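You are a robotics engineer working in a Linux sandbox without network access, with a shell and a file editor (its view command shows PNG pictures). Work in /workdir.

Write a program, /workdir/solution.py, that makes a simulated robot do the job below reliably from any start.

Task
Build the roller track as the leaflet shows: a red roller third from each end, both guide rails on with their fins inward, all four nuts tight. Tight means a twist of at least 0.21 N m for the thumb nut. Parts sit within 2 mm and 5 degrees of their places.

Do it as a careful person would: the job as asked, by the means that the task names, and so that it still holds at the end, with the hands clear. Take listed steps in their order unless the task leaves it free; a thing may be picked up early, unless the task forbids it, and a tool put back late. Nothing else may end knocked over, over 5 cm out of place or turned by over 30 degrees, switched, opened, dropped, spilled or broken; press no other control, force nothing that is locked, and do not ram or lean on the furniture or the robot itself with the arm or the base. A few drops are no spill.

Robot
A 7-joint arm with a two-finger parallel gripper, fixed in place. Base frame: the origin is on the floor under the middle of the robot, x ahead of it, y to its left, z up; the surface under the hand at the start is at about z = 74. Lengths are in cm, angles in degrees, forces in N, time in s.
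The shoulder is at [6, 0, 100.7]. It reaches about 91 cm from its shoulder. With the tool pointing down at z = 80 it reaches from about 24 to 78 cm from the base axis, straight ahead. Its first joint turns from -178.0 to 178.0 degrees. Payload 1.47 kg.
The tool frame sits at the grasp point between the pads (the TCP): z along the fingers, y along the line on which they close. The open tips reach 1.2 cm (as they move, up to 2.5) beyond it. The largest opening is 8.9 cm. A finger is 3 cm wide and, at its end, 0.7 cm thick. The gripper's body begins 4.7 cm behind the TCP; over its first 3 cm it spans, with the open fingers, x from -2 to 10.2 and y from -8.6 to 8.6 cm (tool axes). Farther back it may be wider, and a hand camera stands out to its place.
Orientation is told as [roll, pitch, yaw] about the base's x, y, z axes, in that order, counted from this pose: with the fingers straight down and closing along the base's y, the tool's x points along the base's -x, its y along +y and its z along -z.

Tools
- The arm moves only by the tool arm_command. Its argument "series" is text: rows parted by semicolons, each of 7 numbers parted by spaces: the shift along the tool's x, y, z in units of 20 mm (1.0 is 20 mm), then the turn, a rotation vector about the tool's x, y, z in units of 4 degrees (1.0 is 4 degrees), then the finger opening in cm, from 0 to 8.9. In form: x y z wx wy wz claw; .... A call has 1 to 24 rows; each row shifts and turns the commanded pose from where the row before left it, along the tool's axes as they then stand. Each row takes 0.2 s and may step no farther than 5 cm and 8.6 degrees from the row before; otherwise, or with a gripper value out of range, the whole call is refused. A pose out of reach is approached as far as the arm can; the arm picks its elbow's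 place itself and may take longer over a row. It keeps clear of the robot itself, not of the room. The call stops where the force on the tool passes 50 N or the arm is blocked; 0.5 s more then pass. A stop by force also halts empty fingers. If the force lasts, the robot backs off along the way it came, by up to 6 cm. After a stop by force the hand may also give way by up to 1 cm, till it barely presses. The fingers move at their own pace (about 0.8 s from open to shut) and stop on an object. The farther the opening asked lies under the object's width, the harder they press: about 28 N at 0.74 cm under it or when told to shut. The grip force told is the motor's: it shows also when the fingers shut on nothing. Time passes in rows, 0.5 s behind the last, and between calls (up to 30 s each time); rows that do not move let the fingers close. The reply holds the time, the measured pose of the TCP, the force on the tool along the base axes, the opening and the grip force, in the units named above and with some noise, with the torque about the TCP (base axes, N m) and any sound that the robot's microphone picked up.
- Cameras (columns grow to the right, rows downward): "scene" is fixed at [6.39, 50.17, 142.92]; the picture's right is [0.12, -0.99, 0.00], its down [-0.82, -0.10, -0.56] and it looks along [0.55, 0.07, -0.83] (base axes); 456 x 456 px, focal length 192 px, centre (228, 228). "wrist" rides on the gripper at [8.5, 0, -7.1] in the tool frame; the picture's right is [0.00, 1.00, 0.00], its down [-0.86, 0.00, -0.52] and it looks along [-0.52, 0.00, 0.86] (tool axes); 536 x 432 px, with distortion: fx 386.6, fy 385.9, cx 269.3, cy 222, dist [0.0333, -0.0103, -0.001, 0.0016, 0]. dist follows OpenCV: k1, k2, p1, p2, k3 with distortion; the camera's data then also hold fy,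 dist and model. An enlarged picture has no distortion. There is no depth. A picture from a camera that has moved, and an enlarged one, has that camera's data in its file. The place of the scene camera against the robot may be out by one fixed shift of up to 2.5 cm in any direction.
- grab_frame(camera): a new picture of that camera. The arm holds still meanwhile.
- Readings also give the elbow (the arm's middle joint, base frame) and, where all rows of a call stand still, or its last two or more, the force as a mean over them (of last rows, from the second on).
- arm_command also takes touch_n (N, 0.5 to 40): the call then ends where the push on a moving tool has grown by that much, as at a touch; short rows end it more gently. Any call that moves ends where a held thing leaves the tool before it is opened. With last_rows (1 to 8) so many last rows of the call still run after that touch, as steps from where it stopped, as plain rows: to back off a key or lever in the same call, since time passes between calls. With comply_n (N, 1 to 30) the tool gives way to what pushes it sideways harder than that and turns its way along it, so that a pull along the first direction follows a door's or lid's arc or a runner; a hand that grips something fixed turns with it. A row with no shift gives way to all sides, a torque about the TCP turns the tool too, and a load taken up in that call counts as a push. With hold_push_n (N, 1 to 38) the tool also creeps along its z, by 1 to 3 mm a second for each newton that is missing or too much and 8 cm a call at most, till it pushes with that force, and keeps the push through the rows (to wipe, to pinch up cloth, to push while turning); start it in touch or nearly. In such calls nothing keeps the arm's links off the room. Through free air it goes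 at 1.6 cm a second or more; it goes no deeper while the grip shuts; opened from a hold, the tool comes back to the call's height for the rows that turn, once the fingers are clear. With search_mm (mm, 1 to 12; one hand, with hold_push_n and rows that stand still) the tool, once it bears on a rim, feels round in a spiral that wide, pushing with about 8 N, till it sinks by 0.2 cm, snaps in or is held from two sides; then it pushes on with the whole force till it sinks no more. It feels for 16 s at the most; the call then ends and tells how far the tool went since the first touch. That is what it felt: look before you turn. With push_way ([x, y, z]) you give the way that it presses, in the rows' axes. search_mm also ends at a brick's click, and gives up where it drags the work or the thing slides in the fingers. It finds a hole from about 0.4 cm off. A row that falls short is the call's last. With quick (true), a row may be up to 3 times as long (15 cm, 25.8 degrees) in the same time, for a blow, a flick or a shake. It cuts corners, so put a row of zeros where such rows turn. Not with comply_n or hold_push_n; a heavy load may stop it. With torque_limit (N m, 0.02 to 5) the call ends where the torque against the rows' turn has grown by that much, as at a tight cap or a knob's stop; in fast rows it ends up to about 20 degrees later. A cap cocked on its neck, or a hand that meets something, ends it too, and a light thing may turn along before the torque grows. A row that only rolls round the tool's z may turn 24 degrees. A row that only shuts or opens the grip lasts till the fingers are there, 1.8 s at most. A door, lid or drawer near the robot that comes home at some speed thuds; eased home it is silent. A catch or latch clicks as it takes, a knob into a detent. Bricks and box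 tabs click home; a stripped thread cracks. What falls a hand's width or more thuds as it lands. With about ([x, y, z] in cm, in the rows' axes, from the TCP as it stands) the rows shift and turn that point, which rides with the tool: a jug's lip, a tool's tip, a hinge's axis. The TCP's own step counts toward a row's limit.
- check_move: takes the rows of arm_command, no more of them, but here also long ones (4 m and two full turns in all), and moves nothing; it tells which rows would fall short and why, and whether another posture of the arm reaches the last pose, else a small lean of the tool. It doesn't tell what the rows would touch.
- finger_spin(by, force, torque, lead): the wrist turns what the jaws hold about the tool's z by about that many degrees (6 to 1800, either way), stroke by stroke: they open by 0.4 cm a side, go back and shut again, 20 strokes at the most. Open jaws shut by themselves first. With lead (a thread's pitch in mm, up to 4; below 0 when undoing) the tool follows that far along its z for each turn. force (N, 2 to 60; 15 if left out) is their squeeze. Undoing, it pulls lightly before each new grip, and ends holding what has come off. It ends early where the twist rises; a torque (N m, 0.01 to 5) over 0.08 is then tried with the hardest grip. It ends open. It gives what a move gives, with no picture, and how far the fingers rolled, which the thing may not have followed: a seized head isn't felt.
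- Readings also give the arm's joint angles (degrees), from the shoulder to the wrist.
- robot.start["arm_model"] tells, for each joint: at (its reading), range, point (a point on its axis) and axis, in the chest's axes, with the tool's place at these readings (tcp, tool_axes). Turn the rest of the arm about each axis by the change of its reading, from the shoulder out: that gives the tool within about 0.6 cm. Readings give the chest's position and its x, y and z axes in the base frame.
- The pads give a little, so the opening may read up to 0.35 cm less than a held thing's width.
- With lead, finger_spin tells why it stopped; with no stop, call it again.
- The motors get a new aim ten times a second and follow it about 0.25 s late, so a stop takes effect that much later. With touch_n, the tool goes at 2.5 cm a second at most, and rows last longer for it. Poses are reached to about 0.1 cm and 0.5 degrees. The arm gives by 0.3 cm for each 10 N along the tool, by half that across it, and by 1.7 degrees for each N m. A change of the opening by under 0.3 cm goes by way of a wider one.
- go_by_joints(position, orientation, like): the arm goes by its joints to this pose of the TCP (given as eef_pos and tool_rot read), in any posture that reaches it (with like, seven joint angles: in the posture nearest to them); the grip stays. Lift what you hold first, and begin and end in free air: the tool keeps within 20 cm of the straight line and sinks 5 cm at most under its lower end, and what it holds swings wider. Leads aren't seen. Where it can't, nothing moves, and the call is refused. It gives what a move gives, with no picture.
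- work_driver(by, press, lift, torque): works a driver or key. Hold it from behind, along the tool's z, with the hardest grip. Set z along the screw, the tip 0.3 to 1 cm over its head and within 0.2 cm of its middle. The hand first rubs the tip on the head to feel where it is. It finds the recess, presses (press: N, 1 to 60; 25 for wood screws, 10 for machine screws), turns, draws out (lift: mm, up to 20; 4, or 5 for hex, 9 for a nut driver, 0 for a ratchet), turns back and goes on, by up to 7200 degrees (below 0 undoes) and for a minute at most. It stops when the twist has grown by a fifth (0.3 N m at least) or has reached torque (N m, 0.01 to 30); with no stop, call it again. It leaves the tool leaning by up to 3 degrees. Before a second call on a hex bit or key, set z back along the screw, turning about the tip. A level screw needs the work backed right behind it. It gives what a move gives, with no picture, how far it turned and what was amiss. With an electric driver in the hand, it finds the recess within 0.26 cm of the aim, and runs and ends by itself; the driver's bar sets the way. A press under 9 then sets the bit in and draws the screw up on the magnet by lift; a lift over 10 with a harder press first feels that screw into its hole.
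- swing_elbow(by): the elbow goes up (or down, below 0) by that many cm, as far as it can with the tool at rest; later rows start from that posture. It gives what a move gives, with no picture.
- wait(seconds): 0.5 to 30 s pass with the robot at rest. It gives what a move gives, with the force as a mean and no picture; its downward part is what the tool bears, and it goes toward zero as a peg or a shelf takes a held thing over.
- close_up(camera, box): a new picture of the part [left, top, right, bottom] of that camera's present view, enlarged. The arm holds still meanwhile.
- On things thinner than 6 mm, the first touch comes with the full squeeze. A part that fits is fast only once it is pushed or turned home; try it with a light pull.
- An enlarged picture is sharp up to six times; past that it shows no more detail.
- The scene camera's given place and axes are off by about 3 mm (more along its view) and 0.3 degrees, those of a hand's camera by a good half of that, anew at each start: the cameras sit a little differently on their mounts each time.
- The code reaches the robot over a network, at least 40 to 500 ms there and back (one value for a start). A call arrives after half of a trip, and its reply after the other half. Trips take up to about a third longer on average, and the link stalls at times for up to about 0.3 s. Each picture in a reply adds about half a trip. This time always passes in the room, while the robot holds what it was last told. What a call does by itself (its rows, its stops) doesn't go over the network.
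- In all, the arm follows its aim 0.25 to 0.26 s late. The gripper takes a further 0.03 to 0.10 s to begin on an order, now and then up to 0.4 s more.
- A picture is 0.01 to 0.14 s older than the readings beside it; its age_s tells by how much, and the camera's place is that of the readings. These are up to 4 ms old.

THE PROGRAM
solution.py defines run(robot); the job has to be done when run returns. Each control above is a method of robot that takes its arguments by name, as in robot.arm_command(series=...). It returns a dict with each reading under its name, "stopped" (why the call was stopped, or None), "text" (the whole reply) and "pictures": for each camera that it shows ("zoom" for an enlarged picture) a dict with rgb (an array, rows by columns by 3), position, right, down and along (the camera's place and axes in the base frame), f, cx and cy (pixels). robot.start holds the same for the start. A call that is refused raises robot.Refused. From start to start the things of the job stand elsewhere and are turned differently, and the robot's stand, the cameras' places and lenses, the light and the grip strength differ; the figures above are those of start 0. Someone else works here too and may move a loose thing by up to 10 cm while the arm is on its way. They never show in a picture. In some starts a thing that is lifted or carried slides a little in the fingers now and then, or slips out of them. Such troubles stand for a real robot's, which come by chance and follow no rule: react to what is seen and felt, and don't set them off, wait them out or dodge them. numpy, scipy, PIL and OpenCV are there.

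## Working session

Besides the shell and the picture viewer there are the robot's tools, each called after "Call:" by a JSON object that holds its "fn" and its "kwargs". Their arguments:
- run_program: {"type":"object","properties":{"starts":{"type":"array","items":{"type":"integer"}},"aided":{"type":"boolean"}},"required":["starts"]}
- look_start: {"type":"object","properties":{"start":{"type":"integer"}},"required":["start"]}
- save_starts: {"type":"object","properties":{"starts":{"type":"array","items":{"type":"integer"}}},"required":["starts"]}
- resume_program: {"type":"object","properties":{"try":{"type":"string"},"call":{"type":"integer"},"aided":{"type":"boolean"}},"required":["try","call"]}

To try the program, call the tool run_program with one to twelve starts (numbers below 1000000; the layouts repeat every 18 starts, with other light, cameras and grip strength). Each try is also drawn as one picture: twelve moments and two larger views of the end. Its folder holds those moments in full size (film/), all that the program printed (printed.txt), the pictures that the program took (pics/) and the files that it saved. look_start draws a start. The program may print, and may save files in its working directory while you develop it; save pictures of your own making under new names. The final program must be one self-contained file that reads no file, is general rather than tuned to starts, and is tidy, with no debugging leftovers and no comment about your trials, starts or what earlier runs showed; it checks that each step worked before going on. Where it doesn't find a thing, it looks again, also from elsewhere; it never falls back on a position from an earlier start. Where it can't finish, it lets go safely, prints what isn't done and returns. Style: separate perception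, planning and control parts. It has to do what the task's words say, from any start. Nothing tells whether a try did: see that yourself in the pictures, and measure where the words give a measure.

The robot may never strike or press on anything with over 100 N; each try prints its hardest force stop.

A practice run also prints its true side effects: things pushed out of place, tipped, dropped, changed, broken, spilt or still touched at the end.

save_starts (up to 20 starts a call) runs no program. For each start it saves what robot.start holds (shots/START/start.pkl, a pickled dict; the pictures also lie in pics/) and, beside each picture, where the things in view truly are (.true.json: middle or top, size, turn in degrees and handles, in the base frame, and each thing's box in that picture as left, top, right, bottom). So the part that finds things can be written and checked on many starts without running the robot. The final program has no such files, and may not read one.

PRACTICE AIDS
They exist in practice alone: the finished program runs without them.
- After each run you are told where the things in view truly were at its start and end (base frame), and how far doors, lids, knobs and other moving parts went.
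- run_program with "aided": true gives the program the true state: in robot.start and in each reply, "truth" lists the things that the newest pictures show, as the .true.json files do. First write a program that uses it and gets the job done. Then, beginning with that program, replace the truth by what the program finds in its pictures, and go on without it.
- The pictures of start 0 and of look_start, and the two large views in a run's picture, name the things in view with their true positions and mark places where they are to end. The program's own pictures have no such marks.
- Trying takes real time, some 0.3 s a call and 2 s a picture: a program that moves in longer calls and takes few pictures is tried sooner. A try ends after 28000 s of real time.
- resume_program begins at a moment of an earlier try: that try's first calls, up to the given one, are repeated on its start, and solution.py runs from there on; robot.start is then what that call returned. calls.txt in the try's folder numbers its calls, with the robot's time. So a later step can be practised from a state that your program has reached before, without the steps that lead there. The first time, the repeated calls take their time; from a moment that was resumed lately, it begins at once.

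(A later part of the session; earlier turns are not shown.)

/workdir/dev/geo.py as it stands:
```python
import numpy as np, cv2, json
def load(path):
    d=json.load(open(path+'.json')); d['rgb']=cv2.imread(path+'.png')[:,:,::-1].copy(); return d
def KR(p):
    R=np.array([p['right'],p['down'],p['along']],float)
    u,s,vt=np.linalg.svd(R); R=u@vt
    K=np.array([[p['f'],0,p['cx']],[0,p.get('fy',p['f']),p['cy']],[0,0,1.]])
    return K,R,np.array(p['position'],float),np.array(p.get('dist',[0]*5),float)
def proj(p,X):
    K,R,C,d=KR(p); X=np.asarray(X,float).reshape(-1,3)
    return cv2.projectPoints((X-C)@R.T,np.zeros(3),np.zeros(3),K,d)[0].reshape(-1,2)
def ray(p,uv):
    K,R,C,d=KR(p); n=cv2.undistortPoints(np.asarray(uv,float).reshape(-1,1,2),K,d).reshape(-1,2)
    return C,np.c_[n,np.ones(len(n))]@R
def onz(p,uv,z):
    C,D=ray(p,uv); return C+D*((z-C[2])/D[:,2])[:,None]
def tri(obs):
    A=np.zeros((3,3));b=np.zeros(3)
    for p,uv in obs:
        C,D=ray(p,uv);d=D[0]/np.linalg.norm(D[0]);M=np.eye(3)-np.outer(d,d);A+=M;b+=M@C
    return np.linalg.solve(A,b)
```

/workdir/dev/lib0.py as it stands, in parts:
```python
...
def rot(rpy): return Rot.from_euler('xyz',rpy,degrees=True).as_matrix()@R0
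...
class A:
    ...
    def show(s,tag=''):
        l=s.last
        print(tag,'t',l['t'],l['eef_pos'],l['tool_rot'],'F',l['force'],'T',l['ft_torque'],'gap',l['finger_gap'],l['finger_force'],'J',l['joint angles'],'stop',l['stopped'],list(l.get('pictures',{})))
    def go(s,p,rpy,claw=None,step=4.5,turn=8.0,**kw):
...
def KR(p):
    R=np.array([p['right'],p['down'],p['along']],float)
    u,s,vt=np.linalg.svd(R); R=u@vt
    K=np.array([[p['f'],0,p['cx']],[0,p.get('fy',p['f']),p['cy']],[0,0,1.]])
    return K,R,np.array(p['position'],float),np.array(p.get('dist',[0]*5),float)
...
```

Call:
{"fn": "run_program", "kwargs": {"starts": [9,10,11,12,13,14,15,16,17], "aided": true}}

```text
start 9: the program ran to its end; ended at 16 s after 12 calls; force stops 0; side effects: none; picture: runs/009_start9/film.png
truly, at the start (base frame, cm): roller middle [9.0, 49.8, 75.6], turned -45.0 degrees; roller middle [11.3, 47.5, 75.6], turned -45.0 degrees; brake roller middle [18.4, 40.6, 75.6], turned -45.0 degrees; roller middle [13.7, 45.2, 75.6], turned -45.0 degrees; roller middle [16.0, 42.9, 75.6], turned -45.0 degrees; roller middle [52.2, 11.1, 75.6], turned -48.0 degrees; roller middle [54.4, 8.7, 75.6], turned -48.0 degrees; brake roller middle [50.0, 13.6, 75.6], turned -48.0 degrees; roller middle [56.6, 6.3, 75.6], turned -48.0 degrees; roller middle [58.8, 3.7, 75.6], turned -48.0 degrees; guide rail middle [50.0, 34.3, 75.1], turned -49.0 degrees; guide rail middle [53.0, 45.8, 75.1], turned 125.0 degrees; thumb nut middle [28.7, 56.4, 74.7], turned 24.0 degrees; thumb nut middle [24.4, 51.5, 74.7], turned 177.0 degrees; thumb nut middle [68.1, 31.8, 74.7], turned -123.0 degrees; thumb nut middle [73.0, 13.0, 74.7], turned 76.0 degrees
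truly, at the end (base frame, cm): roller middle [9.0, 49.8, 75.6], turned -45.0 degrees; roller middle [11.3, 47.5, 75.6], turned -45.0 degrees; brake roller middle [18.4, 40.6, 75.6], turned -45.0 degrees; roller middle [13.7, 45.2, 75.6], turned -45.0 degrees; roller middle [16.0, 42.9, 75.6], turned -45.0 degrees; roller middle [52.2, 11.1, 75.6], turned -48.0 degrees; roller middle [54.4, 8.7, 75.6], turned -48.0 degrees; brake roller middle [50.0, 13.6, 75.6], turned -48.0 degrees; roller middle [56.6, 6.3, 75.6], turned -48.0 degrees; roller middle [58.8, 3.7, 75.6], turned -48.0 degrees; guide rail middle [50.0, 34.3, 75.1], turned -49.0 degrees; guide rail middle [53.0, 45.8, 75.1], turned 125.0 degrees; thumb nut middle [28.7, 56.4, 74.7], turned 24.0 degrees; thumb nut middle [24.4, 51.5, 74.7], turned 177.0 degrees; thumb nut middle [68.1, 31.8, 74.7], turned -123.0 degrees; thumb nut middle [73.0, 13.0, 74.7], turned 76.0 degrees

start 10: the program ran to its end; ended at 17 s after 12 calls; force stops 0; side effects: none; picture: runs/009_start10/film.png
truly, at the start (base frame, cm): roller middle [11.6, 52.1, 75.6], turned -50.0 degrees; roller middle [13.7, 49.6, 75.6], turned -50.0 degrees; brake roller middle [20.1, 42.0, 75.6], turned -50.0 degrees; roller middle [15.8, 47.1, 75.6], turned -50.0 degrees; roller middle [18.0, 44.6, 75.6], turned -50.0 degrees; roller middle [58.6, 15.8, 75.6], turned -26.0 degrees; roller middle [61.5, 14.3, 75.6], turned -26.0 degrees; brake roller middle [55.7, 17.2, 75.6], turned -26.0 degrees; roller middle [64.5, 12.9, 75.6], turned -26.0 degrees; roller middle [67.5, 11.4, 75.6], turned -26.0 degrees; guide rail middle [48.4, 45.4, 75.1], turned -51.0 degrees; guide rail middle [53.9, 49.5, 75.1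], turned 138.0 degrees; thumb nut middle [31.2, 58.6, 74.7], turned 25.0 degrees; thumb nut middle [23.1, 61.6, 74.7], turned 33.0 degrees; thumb nut middle [66.8, 26.9, 74.7], turned -157.0 degrees; thumb nut middle [77.1, 22.0, 74.7], turned -122.0 degrees
truly, at the end (base frame, cm): roller middle [11.6, 52.1, 75.6], turned -50.0 degrees; roller middle [13.7, 49.6, 75.6], turned -50.0 degrees; brake roller middle [20.1, 42.0, 75.6], turned -50.0 degrees; roller middle [15.8, 47.1, 75.6], turned -50.0 degrees; roller middle [18.0, 44.6, 75.6], turned -50.0 degrees; roller middle [58.6, 15.8, 75.6], turned -26.0 degrees; roller middle [61.5, 14.3, 75.6], turned -26.0 degrees; brake roller middle [55.7, 17.2, 75.6], turned -26.0 degrees; roller middle [64.5, 12.9, 75.6], turned -26.0 degrees; roller middle [67.5, 11.4, 75.6], turned -26.0 degrees; guide rail middle [48.4, 45.4, 75.1], turned -51.0 degrees; guide rail middle [53.9, 49.5, 75.1], turned 138.0 degrees; thumb nut middle [31.2, 58.6, 74.7], turned 25.0 degrees; thumb nut middle [23.1, 61.6, 74.7], turned 33.0 degrees; thumb nut middle [66.8, 26.9, 74.7], turned -157.0 degrees; thumb nut middle [77.1, 22.0, 74.7], turned -122.0 degrees

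start 11: the program ran to its end; ended at 13 s after 12 calls; force stops 0; side effects: none; picture: runs/009_start11/film.png
truly, at the start (base frame, cm): roller middle [25.1, 57.1, 75.6], turned -47.0 degrees; roller middle [27.3, 54.7, 75.6], turned -47.0 degrees; brake roller middle [34.0, 47.4, 75.6], turned -47.0 degrees; roller middle [29.5, 52.2, 75.6], turned -47.0 degrees; roller middle [31.8, 49.8, 75.6], turned -47.0 degrees; roller middle [65.2, 18.7, 75.6], turned -63.0 degrees; roller middle [66.6, 15.9, 75.6], turned -63.0 degrees; brake roller middle [63.6, 21.6, 75.6], turned -63.0 degrees; roller middle [68.2, 12.9, 75.6], turned -63.0 degrees; roller middle [69.7, 9.9, 75.6], turned -63.0 degrees; guide rail middle [62.4, 40.0, 75.1], turned -43.0 degrees; guide rail middle [56.8, 53.5, 75.1], turned 137.0 degrees; thumb nut middle [35.9, 73.3, 74.7], turned -58.0 degrees; thumb nut middle [47.5, 16.9, 74.7], turned -43.0 degrees; roller rest middle [29.6, 52.2, 74.9], turned -47.0 degrees
truly, at the end (base frame, cm): roller middle [65.2, 18.7, 75.6], turned -63.0 degrees; roller middle [66.6, 15.9, 75.6], turned -63.0 degrees; brake roller middle [63.6, 21.6, 75.6], turned -63.0 degrees; roller middle [68.2, 12.9, 75.6], turned -63.0 degrees; roller middle [69.7, 9.9, 75.6], turned -63.0 degrees; guide rail middle [62.4, 40.0, 75.1], turned -43.0 degrees; guide rail middle [56.8, 53.5, 75.1], turned 137.0 degrees

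start 12: the program ran to its end; ended at 15 s after 12 calls; force stops 0; side effects: none; picture: runs/009_start12/film.png
truly, at the start (base frame, cm): roller middle [18.2, 50.6, 75.6], turned -34.0 degrees; roller middle [21.0, 48.8, 75.6], turned -34.0 degrees; brake roller middle [29.1, 43.2, 75.6], turned -34.0 degrees; roller middle [23.7, 46.9, 75.6], turned -34.0 degrees; roller middle [26.4, 45.1, 75.6], turned -34.0 degrees; roller middle [61.3, 14.0, 75.6], turned -54.0 degrees; roller middle [63.2, 11.4, 75.6], turned -54.0 degrees; brake roller middle [59.4, 16.7, 75.6], turned -54.0 degrees; roller middle [65.2, 8.7, 75.6], turned -54.0 degrees; roller middle [67.1, 5.9, 75.6], turned -54.0 degrees; guide rail middle [53.5, 38.8, 75.1], turned -42.0 degrees; guide rail middle [53.2, 50.4, 75.1], turned 134.0 degrees; thumb nut middle [37.2, 56.7, 74.7], turned -91.0 degrees; thumb nut middle [32.0, 65.3, 74.7], turned -123.0 degrees; thumb nut middle [72.5, 19.4, 74.7], turned 96.0 degrees; thumb nut middle [65.3, -6.0, 74.7], turned -2.0 degrees
truly, at the end (base frame, cm): roller middle [18.2, 50.6, 75.6], turned -34.0 degrees; roller middle [21.0, 48.8, 75.6], turned -34.0 degrees; brake roller middle [29.1, 43.2, 75.6], turned -34.0 degrees; roller middle [23.7, 46.9, 75.6], turned -34.0 degrees; roller middle [26.4, 45.1, 75.6], turned -34.0 degrees; roller middle [61.3, 14.0, 75.6], turned -54.0 degrees; roller middle [63.2, 11.4, 75.6], turned -54.0 degrees; brake roller middle [59.4, 16.7, 75.6], turned -54.0 degrees; roller middle [65.2, 8.7, 75.6], turned -54.0 degrees; roller middle [67.1, 5.9, 75.6], turned -54.0 degrees; guide rail middle [53.5, 38.8, 75.1], turned -42.0 degrees; guide rail middle [53.2, 50.4, 75.1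], turned 134.0 degrees; thumb nut middle [37.2, 56.7, 74.7], turned -91.0 degrees; thumb nut middle [32.0, 65.3, 74.7], turned -123.0 degrees; thumb nut middle [65.3, -6.0, 74.7], turned -2.0 degrees

start 13: the program ran to its end; ended at 17 s after 12 calls; force stops 0; side effects: none; picture: runs/009_start13/film.png
truly, at the start (base frame, cm): roller middle [11.9, 45.5, 75.6], turned -37.0 degrees; roller middle [14.5, 43.5, 75.6], turned -37.0 degrees; brake roller middle [22.3, 37.5, 75.6], turned -37.0 degrees; roller middle [17.1, 41.5, 75.6], turned -37.0 degrees; roller middle [19.7, 39.5, 75.6], turned -37.0 degrees; roller middle [55.7, 6.8, 75.6], turned -58.0 degrees; roller middle [57.4, 4.0, 75.6], turned -58.0 degrees; brake roller middle [54.0, 9.6, 75.6], turned -58.0 degrees; roller middle [59.1, 1.2, 75.6], turned -58.0 degrees; roller middle [60.9, -1.7, 75.6], turned -58.0 degrees; guide rail middle [53.4, 35.7, 75.1], turned -45.0 degrees; guide rail middle [57.8, 40.3, 75.1], turned 135.0 degrees; thumb nut middle [32.0, 20.0, 74.7], turned 76.0 degrees; thumb nut middle [40.4, 60.4, 74.7], turned 49.0 degrees; thumb nut middle [66.9, 15.5, 74.7], turned 106.0 degrees; thumb nut middle [82.1, 18.7, 74.7], turned 133.0 degrees
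truly, at the end (base frame, cm): roller middle [11.9, 45.5, 75.6], turned -37.0 degrees; roller middle [14.5, 43.5, 75.6], turned -37.0 degrees; brake roller middle [22.3, 37.5, 75.6], turned -37.0 degrees; roller middle [17.1, 41.5, 75.6], turned -37.0 degrees; roller middle [19.7, 39.5, 75.6], turned -37.0 degrees; roller middle [55.7, 6.8, 75.6], turned -58.0 degrees; roller middle [57.4, 4.0, 75.6], turned -58.0 degrees; brake roller middle [54.0, 9.6, 75.6], turned -58.0 degrees; roller middle [59.1, 1.2, 75.6], turned -58.0 degrees; roller middle [60.9, -1.7, 75.6], turned -58.0 degrees; guide rail middle [53.4, 35.7, 75.1], turned -45.0 degrees; guide rail middle [57.8, 40.3, 75.1], turned 135.0 degrees; thumb nut middle [32.0, 20.0, 74.7], turned 76.0 degrees; thumb nut middle [40.4, 60.4, 74.7], turned 49.0 degrees

start 14: the program ran to its end; ended at 17 s after 12 calls; force stops 0; side effects: none; picture: runs/009_start14/film.png
truly, at the start (base frame, cm): roller middle [18.0, 63.0, 75.6], turned -50.0 degrees; roller middle [20.1, 60.5, 75.6], turned -50.0 degrees; brake roller middle [26.4, 52.9, 75.6], turned -50.0 degrees; roller middle [22.2, 58.0, 75.6], turned -50.0 degrees; roller middle [24.3, 55.4, 75.6], turned -50.0 degrees; roller middle [57.5, 19.9, 75.6], turned -56.0 degrees; roller middle [59.3, 17.3, 75.6], turned -56.0 degrees; brake roller middle [55.7, 22.6, 75.6], turned -56.0 degrees; roller middle [61.2, 14.5, 75.6], turned -56.0 degrees; roller middle [63.1, 11.7, 75.6], turned -56.0 degrees; guide rail middle [56.5, 43.8, 75.1], turned -46.0 degrees; guide rail middle [54.0, 54.4, 75.1], turned 130.0 degrees; thumb nut middle [29.4, 67.6, 74.7], turned 12.0 degrees; thumb nut middle [31.8, 79.2, 74.7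], turned -65.0 degrees; thumb nut middle [70.2, 38.4, 74.7], turned -4.0 degrees; thumb nut middle [69.4, 25.2, 74.7], turned 158.0 degrees
truly, at the end (base frame, cm): roller middle [18.0, 63.0, 75.6], turned -50.0 degrees; roller middle [20.1, 60.5, 75.6], turned -50.0 degrees; brake roller middle [26.4, 52.9, 75.6], turned -50.0 degrees; roller middle [22.2, 58.0, 75.6], turned -50.0 degrees; roller middle [24.3, 55.4, 75.6], turned -50.0 degrees; roller middle [57.5, 19.9, 75.6], turned -56.0 degrees; roller middle [59.3, 17.3, 75.6], turned -56.0 degrees; brake roller middle [55.7, 22.6, 75.6], turned -56.0 degrees; roller middle [61.2, 14.5, 75.6], turned -56.0 degrees; roller middle [63.1, 11.7, 75.6], turned -56.0 degrees; guide rail middle [56.5, 43.8, 75.1], turned -46.0 degrees; guide rail middle [54.0, 54.4, 75.1], turned 130.0 degrees; thumb nut middle [29.4, 67.6, 74.7], turned 12.0 degrees; thumb nut middle [31.8, 79.2, 74.7], turned -65.0 degrees; thumb nut middle [70.2, 38.4, 74.7], turned -4.0 degrees; thumb nut middle [69.4, 25.2, 74.7], turned 158.0 degrees

start 15: the program ran to its end; ended at 17 s after 12 calls; force stops 0; side effects: none; picture: runs/009_start15/film.png
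truly, at the start (base frame, cm): roller middle [44.5, 28.4, 75.6], turned -87.0 degrees; roller middle [44.7, 25.1, 75.6], turned -87.0 degrees; brake roller middle [45.3, 15.2, 75.6], turned -87.0 degrees; roller middle [44.9, 21.8, 75.6], turned -87.0 degrees; roller middle [45.1, 18.5, 75.6], turned -87.0 degrees; roller middle [45.7, -29.2, 75.6], turned -62.0 degrees; roller middle [47.2, -32.0, 75.6], turned -62.0 degrees; brake roller middle [44.1, -26.3, 75.6], turned -62.0 degrees; roller middle [48.7, -34.9, 75.6], turned -62.0 degrees; roller middle [50.3, -37.9, 75.6], turned -62.0 degrees; guide rail middle [65.6, -8.1, 75.1], turned -90.0 degrees; guide rail middle [70.5, -7.3, 75.1], turned 88.0 degrees; thumb nut middle [60.7, 14.1, 74.7], turned 3.0 degrees; thumb nut middle [67.6, -29.8, 74.7], turned 44.0 degrees; thumb nut middle [65.6, -43.6, 74.7], turned -142.0 degrees; roller rest middle [47.2, -32.1, 74.9], turned -62.0 degrees
truly, at the end (base frame, cm): roller middle [44.5, 28.4, 75.6], turned -87.0 degrees; roller middle [44.7, 25.1, 75.6], turned -87.0 degrees; brake roller middle [45.3, 15.2, 75.6], turned -87.0 degrees; roller middle [44.9, 21.8, 75.6], turned -87.0 degrees; roller middle [45.1, 18.5, 75.6], turned -87.0 degrees; roller middle [45.7, -29.2, 75.6], turned -62.0 degrees; roller middle [47.2, -32.0, 75.6], turned -62.0 degrees; brake roller middle [44.1, -26.3, 75.6], turned -62.0 degrees; roller middle [48.7, -34.9, 75.6], turned -62.0 degrees; roller middle [50.3, -37.9, 75.6], turned -62.0 degrees; guide rail middle [65.6, -8.1, 75.1], turned -90.0 degrees; guide rail middle [70.5, -7.3, 75.1], turned 88.0 degrees; thumb nut middle [67.6, -29.8, 74.7], turned 44.0 degrees; thumb nut middle [65.6, -43.6, 74.7],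 turned -142.0 degrees; roller rest middle [47.2, -32.1, 74.9], turned -62.0 degrees

start 16: the program ran to its end; ended at 14 s after 12 calls; force stops 0; side effects: none; picture: runs/009_start16/film.png
truly, at the start (base frame, cm): roller middle [13.8, 53.9, 75.6], turned -40.0 degrees; roller middle [16.4, 51.8, 75.6], turned -40.0 degrees; brake roller middle [24.0, 45.5, 75.6], turned -40.0 degrees; roller middle [18.9, 49.7, 75.6], turned -40.0 degrees; roller middle [21.5, 47.6, 75.6], turned -40.0 degrees; roller middle [50.7, 13.7, 75.6], turned -52.0 degrees; roller middle [52.6, 11.2, 75.6], turned -52.0 degrees; brake roller middle [48.6, 16.3, 75.6], turned -52.0 degrees; roller middle [54.7, 8.6, 75.6], turned -52.0 degrees; roller middle [56.8, 5.9, 75.6], turned -52.0 degrees; guide rail middle [57.0, 38.9, 75.1], turned -43.0 degrees; guide rail middle [55.8, 48.6, 75.1], turned 132.0 degrees; thumb nut middle [34.4, 59.4, 74.7], turned 157.0 degrees; thumb nut middle [26.9, 65.5, 74.7], turned 162.0 degrees; thumb nut middle [31.6, 26.7, 74.7], turned -47.0 degrees; thumb nut middle [80.0, 27.2, 74.7], turned -117.0 degrees
truly, at the end (base frame, cm): roller middle [13.8, 53.9, 75.6], turned -40.0 degrees; roller middle [16.4, 51.8, 75.6], turned -40.0 degrees; brake roller middle [24.0, 45.5, 75.6], turned -40.0 degrees; roller middle [18.9, 49.7, 75.6], turned -40.0 degrees; roller middle [21.5, 47.6, 75.6], turned -40.0 degrees; roller middle [50.7, 13.7, 75.6], turned -52.0 degrees; roller middle [52.6, 11.2, 75.6], turned -52.0 degrees; brake roller middle [48.6, 16.3, 75.6], turned -52.0 degrees; roller middle [54.7, 8.6, 75.6], turned -52.0 degrees; roller middle [56.8, 5.9, 75.6], turned -52.0 degrees; guide rail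 middle [57.0, 38.9, 75.1], turned -43.0 degrees; guide rail middle [55.8, 48.6, 75.1], turned 132.0 degrees; thumb nut middle [34.4, 59.4, 74.7], turned 157.0 degrees; thumb nut middle [26.9, 65.5, 74.7], turned 162.0 degrees; thumb nut middle [31.6, 26.7, 74.7], turned -47.0 degrees

start 17: the program ran to its end; ended at 20 s after 12 calls; force stops 0; side effects: none; picture: runs/009_start17/film.png
truly, at the start (base frame, cm): roller middle [17.1, 54.5, 75.6], turned -52.0 degrees; roller middle [19.1, 51.9, 75.6], turned -52.0 degrees; brake roller middle [25.2, 44.1, 75.6], turned -52.0 degrees; roller middle [21.1, 49.3, 75.6], turned -52.0 degrees; roller middle [23.2, 46.7, 75.6], turned -52.0 degrees; roller middle [63.2, 19.3, 75.6], turned -53.0 degrees; roller middle [65.1, 16.7, 75.6], turned -53.0 degrees; brake roller middle [61.2, 22.0, 75.6], turned -53.0 degrees; roller middle [67.1, 14.1, 75.6], turned -53.0 degrees; roller middle [69.1, 11.4, 75.6], turned -53.0 degrees; guide rail middle [50.6, 47.3, 75.1], turned -46.0 degrees; guide rail middle [54.9, 52.5, 75.1], turned 137.0 degrees; thumb nut middle [32.2, 31.5, 74.7], turned -45.0 degrees; thumb nut middle [36.2, 67.7, 74.7], turned 61.0 degrees; thumb nut middle [68.3, 37.5, 74.7], turned -86.0 degrees
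truly, at the end (base frame, cm): roller middle [17.1, 54.5, 75.6], turned -52.0 degrees; roller middle [19.1, 51.9, 75.6], turned -52.0 degrees; brake roller middle [25.2, 44.1, 75.6], turned -52.0 degrees; roller middle [21.1, 49.3, 75.6], turned -52.0 degrees; roller middle [23.2, 46.7, 75.6], turned -52.0 degrees; roller middle [63.2, 19.3, 75.6], turned -53.0 degrees; roller middle [65.1, 16.7, 75.6], turned -53.0 degrees; brake roller middle [61.2, 22.0, 75.6], turned -53.0 degrees; roller middle [67.1, 14.1, 75.6], turned -53.0 degrees; roller middle [69.1, 11.4, 75.6], turned -53.0 degrees; guide rail middle [50.6, 47.3, 75.1], turned -46.0 degrees; guide rail middle [54.9, 52.5, 75.1], turned 137.0 degrees; thumb nut middle [32.2, 31.5, 74.7], turned -45.0 degrees; thumb nut middle [36.2, 67.7, 74.7], turned 61.0 degrees; thumb nut middle [68.3, 37.5, 74.7], turned -86.0 degrees
```

```bash
cd /workdir && mkdir -p dev/survey && for i in $(seq 0 17); do cp runs/00[89]_start$i/survey.pkl dev/survey/$i.pkl; done; cd dev; cat > ortho0.py <<'E'
from geo import *
import pickle
ims=[]
xs=np.arange(105,-10,-.25); ys=np.arange(95,-60,-.25)
G=np.stack(np.meshgrid(xs,ys,indexing='ij'),-1).reshape(-1,2); G=np.c_[G,np.full(len(G),74.5)]
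for i in range(18):
    S=pickle.load(open(f'survey/{i}.pkl','rb'))
    lf={tuple(t['centre']):t for s in S for t in s['truth'] if t['name'] not in('roller','brake roller','guide rail','thumb nut','roller rest')}
    w=pickle.load(open(f'../shots/{i}/start.pkl','rb')); 
    print(i,[(t['name'],t['centre'],t['size'],t['yaw'],t['tilt'],t['foot_top_z']) for t in lf.values()],(w['pictures']['wrist']['position']-w['eef_pos']).round(2),w['pictures']['wrist']['along'],w['pictures']['wrist']['right'])
    if i not in (0,1,3,7,8,11,13,14,15): continue
    best=np.full(len(G),1e9); im=np.zeros((len(G),3),np.uint8)
    for s in S:
        p=s['pic'];uv=proj(p,G); d=np.abs(uv[:,0]-268); ok=(uv[:,0]>0)&(uv[:,0]<535)&(uv[:,1]>0)&(uv[:,1]<431)&(d<best)&((G-p['position'])@p['along']>20)&~((uv[:,1]>280)&(d>140))
        im[ok]=p['rgb'][uv[ok,1].round().astype(int),uv[ok,0].round().astype(int)]; best[ok]=d[ok]
    im=im.reshape(len(xs),len(ys),3)[:,:,::-1].copy(); cv2.putText(im,str(i),(5,25),0,0.9,(0,0,255),2); ims.append(im)
cv2.imwrite('v.png',np.vstack([np.hstack(ims[r*3:r*3+3]) for r in range(3)]))
print(S[0]['read']['joint angles'],S[3]['read']['joint angles'])
E
python3 ortho0.py
```

```text
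0 [] [-8.5   0.06  7.05] [ 0.5178  0.0011 -0.8555] [-7.e-04  1.e+00  9.e-04]
1 [] [-8.54  0.02  7.03] [ 5.171e-01 -2.000e-04 -8.559e-01] [-7.e-04  1.e+00 -6.e-04]
2 [] [-8.54  0.07  7.06] [ 5.177e-01  3.000e-04 -8.556e-01] [1.e-04 1.e+00 5.e-04]
3 [] [-8.54 -0.06  7.01] [ 5.174e-01 -3.000e-04 -8.558e-01] [-7.e-04  1.e+00 -7.e-04]
4 [] [-8.46 -0.05  7.04] [ 5.175e-01 -7.000e-04 -8.557e-01] [ 2.e-04  1.e+00 -7.e-04]
5 [] [-8.46 -0.03  7.05] [ 0.516  -0.0015 -0.8566] [ 2.0e-04  1.0e+00 -1.6e-03]
6 [] [-8.64  0.05  6.99] [ 0.518  -0.0012 -0.8554] [ 2.e-03  1.e+00 -2.e-04]
7 [] [-8.56  0.02  7.04] [ 5.161e-01 -2.000e-04 -8.565e-01] [-0.0017  1.     -0.0013]
8 [] [-8.58  0.02  7.06] [ 5.161e-01  4.000e-04 -8.565e-01] [-1.1e-03  1.0e+00 -1.0e-04]
9 [] [-8.48 -0.03  7.03] [ 5.187e-01  4.000e-04 -8.549e-01] [-7.e-04  1.e+00  1.e-04]
10 [] [-8.48 -0.01  7.05] [ 0.5165 -0.0023 -0.8563] [ 7.0e-04  1.0e+00 -2.3e-03]
11 [] [-8.46  0.    7.04] [ 5.189e-01 -1.000e-04 -8.548e-01] [-9.e-04  1.e+00 -7.e-04]
12 [] [-8.53 -0.06  7.03] [ 5.178e-01 -6.000e-04 -8.555e-01] [ 7.e-04  1.e+00 -2.e-04]
13 [] [-8.58  0.01  7.07] [ 5.166e-01 -4.000e-04 -8.563e-01] [ 2.e-04  1.e+00 -2.e-04]
14 [] [-8.49 -0.05  7.06] [ 5.17e-01 -4.00e-04 -8.56e-01] [-4.e-04  1.e+00 -7.e-04]
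15 [] [-8.45 -0.02  7.02] [ 5.174e-01 -2.000e-04 -8.557e-01] [-0.0011  1.     -0.001 ]
16 [] [-8.5  -0.06  7.06] [ 5.180e-01 -6.000e-04 -8.554e-01] [-5.e-04  1.e+00 -1.e-03]
17 [] [-8.56  0.    7.02] [ 0.5184 -0.001  -0.8551] [ 1.5e-03  1.0e+00 -2.0e-04]
[69.2, -28.5, 2.3, 133.2, 2.4, 37.2, -1.9] [1.7, -32.9, -30.5, 131.1, -29.8, 42.0, 22.1]
```

View /workdir/dev/v.png

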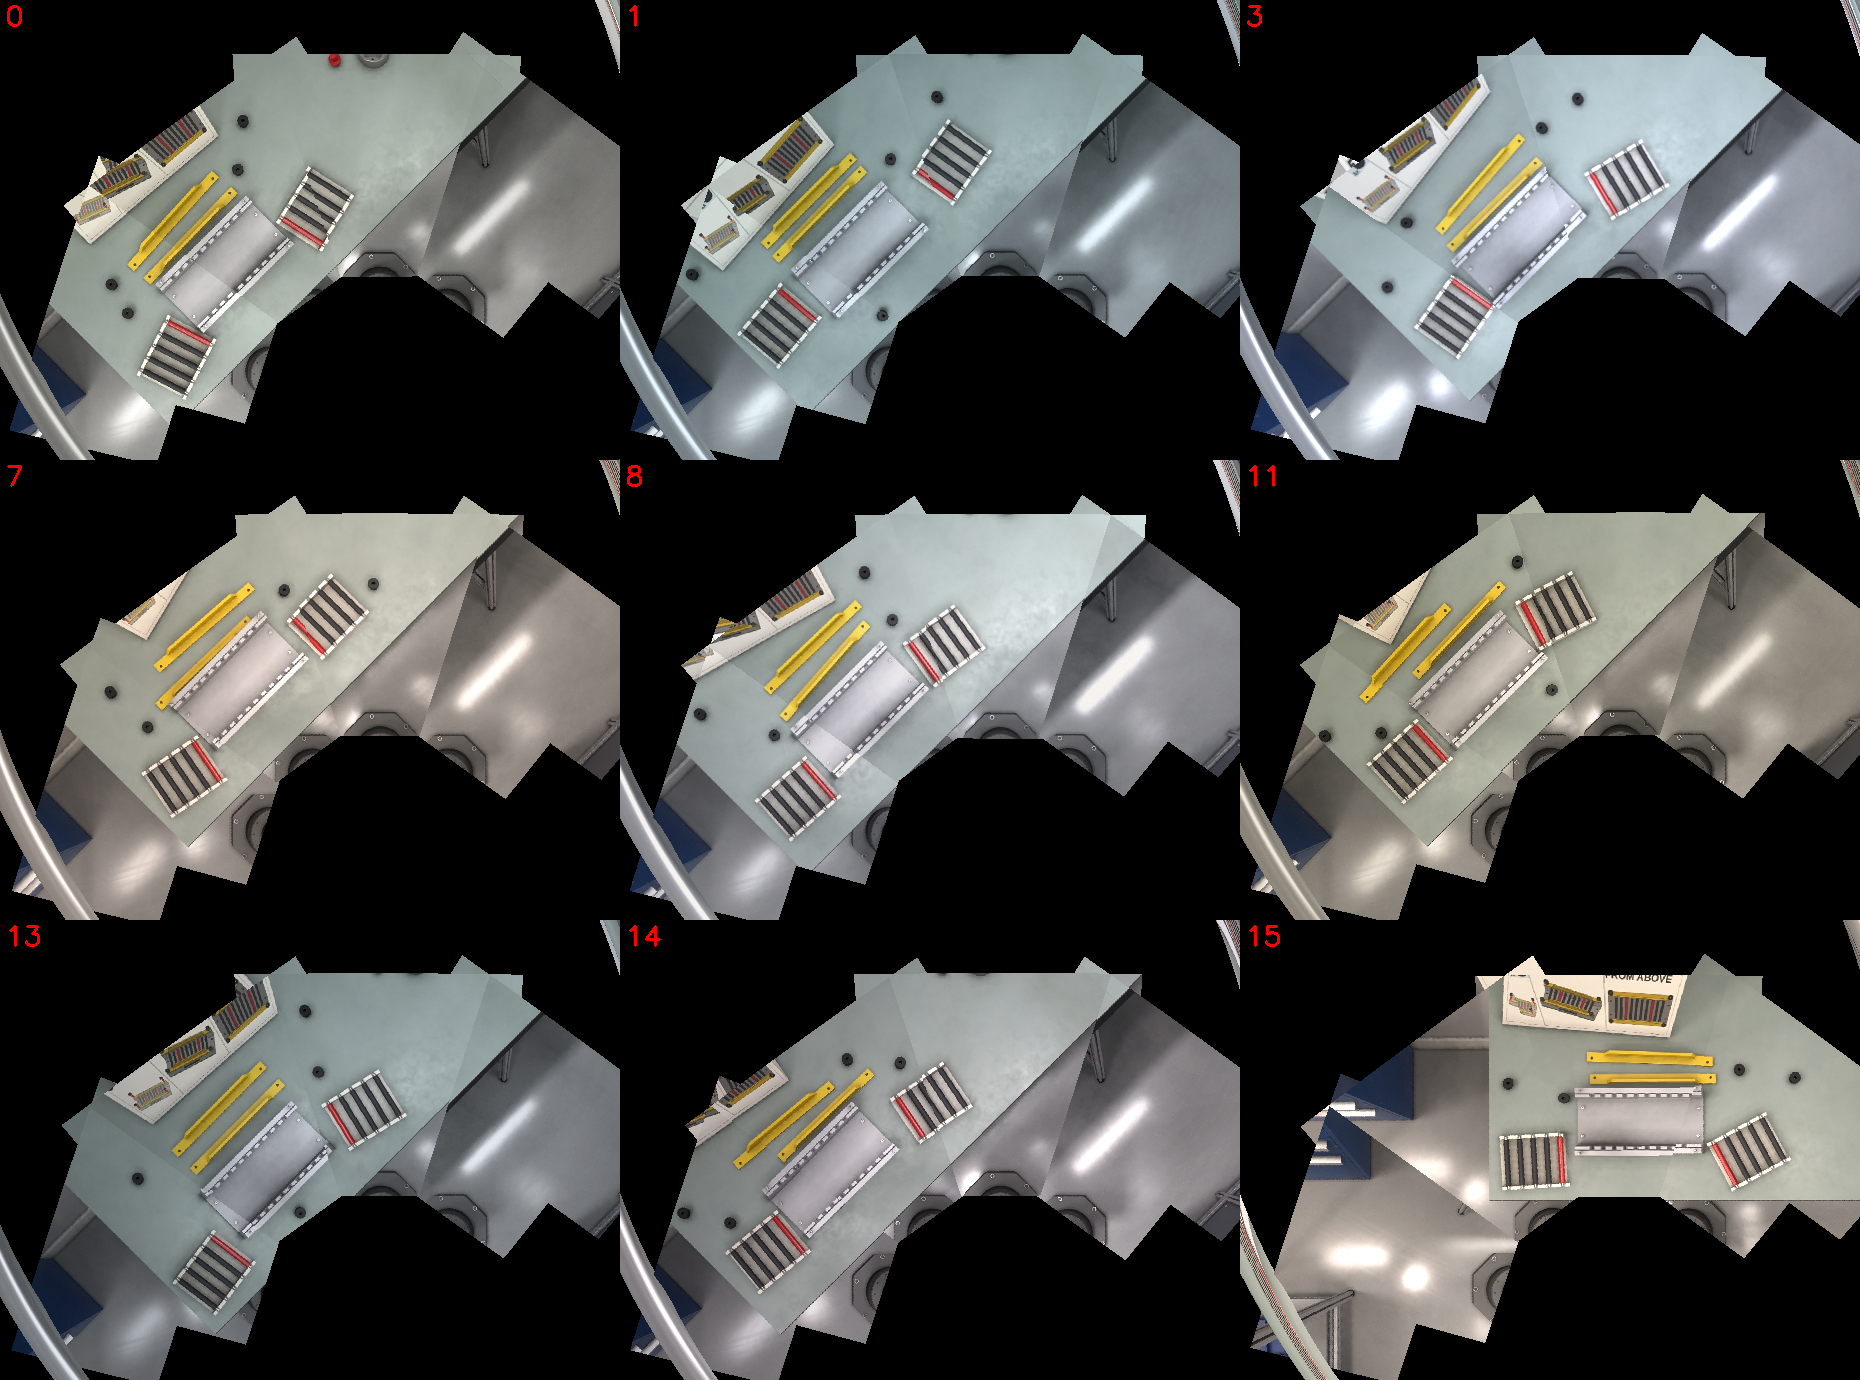

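```bash
cd /workdir/dev && python3 -c "
import pickle,numpy as np
from lib0 import *
for i in (0,6,13):
    w=pickle.load(open(f'../shots/{i}/start.pkl','rb'))
    S=[dict(pic=w['pictures']['wrist'],read=w)]+pickle.load(open(f'survey/{i}.pkl','rb'))
    for s in S:
        R=rot(s['read']['tool_rot']);K,Rc,C,d=KR(s['pic'])
        print(i,(R.T@(C-s['read']['eef_pos'])).round(3),(Rc@R).round(4)[[0,2]].ravel(),s['pic']['age_s'])
"
```

```text
0 [ 8.5   0.06 -7.05] [ 7.000e-04  1.000e+00 -9.000e-04 -5.178e-01  1.100e-03  8.555e-01] 0.088
0 [ 8.557 -0.04  -7.007] [-2.000e-04  1.000e+00 -6.000e-04 -5.160e-01  4.000e-04  8.566e-01] 0.111
0 [ 8.522 -0.033 -7.007] [ 1.000e-04  1.000e+00  9.000e-04 -5.166e-01 -7.000e-04  8.562e-01] 0.085
0 [ 8.475 -0.077 -7.046] [ 5.00e-04  1.00e+00  7.00e-04 -5.17e-01 -3.00e-04  8.56e-01] 0.099
0 [ 8.479 -0.01  -7.076] [-7.000e-04  1.000e+00 -0.000e+00 -5.166e-01 -4.000e-04  8.562e-01] 0.087
6 [ 8.64  0.05 -6.99] [-2.000e-03  1.000e+00  2.000e-04 -5.180e-01 -1.200e-03  8.554e-01] 0.035
6 [ 8.581 -0.045 -7.007] [ 4.000e-04  1.000e+00 -2.000e-04 -5.165e-01  4.000e-04  8.563e-01] 0.039
6 [ 8.572 -0.024 -7.009] [-5.000e-04  1.000e+00 -8.000e-04 -5.163e-01  4.000e-04  8.564e-01] 0.031
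6 [ 8.525e+00 -8.000e-03 -7.023e+00] [-6.000e-04  1.000e+00 -4.000e-04 -5.156e-01 -0.000e+00  8.568e-01] 0.034
6 [ 8.537e+00 -8.000e-03 -7.056e+00] [-7.000e-04  1.000e+00 -1.000e-04 -5.159e-01 -2.000e-04  8.567e-01] 0.052
13 [ 8.58  0.01 -7.07] [-2.000e-04  1.000e+00  2.000e-04 -5.166e-01 -3.000e-04  8.562e-01] 0.087
13 [ 8.481 -0.054 -7.057] [-5.000e-04  1.000e+00  6.000e-04 -5.171e-01 -8.000e-04  8.559e-01] 0.086
13 [ 8.436 -0.046 -7.084] [-1.000e-03  1.000e+00 -4.000e-04 -5.175e-01 -1.000e-04  8.557e-01] 0.083
13 [ 8.446e+00  2.000e-03 -7.076e+00] [-8.000e-04  1.000e+00 -3.000e-04 -5.178e-01 -2.000e-04  8.555e-01] 0.079
13 [ 8.471  0.02  -7.098] [ 2.00e-04  1.00e+00  6.00e-04 -5.17e-01 -4.00e-04  8.56e-01] 0.089
```

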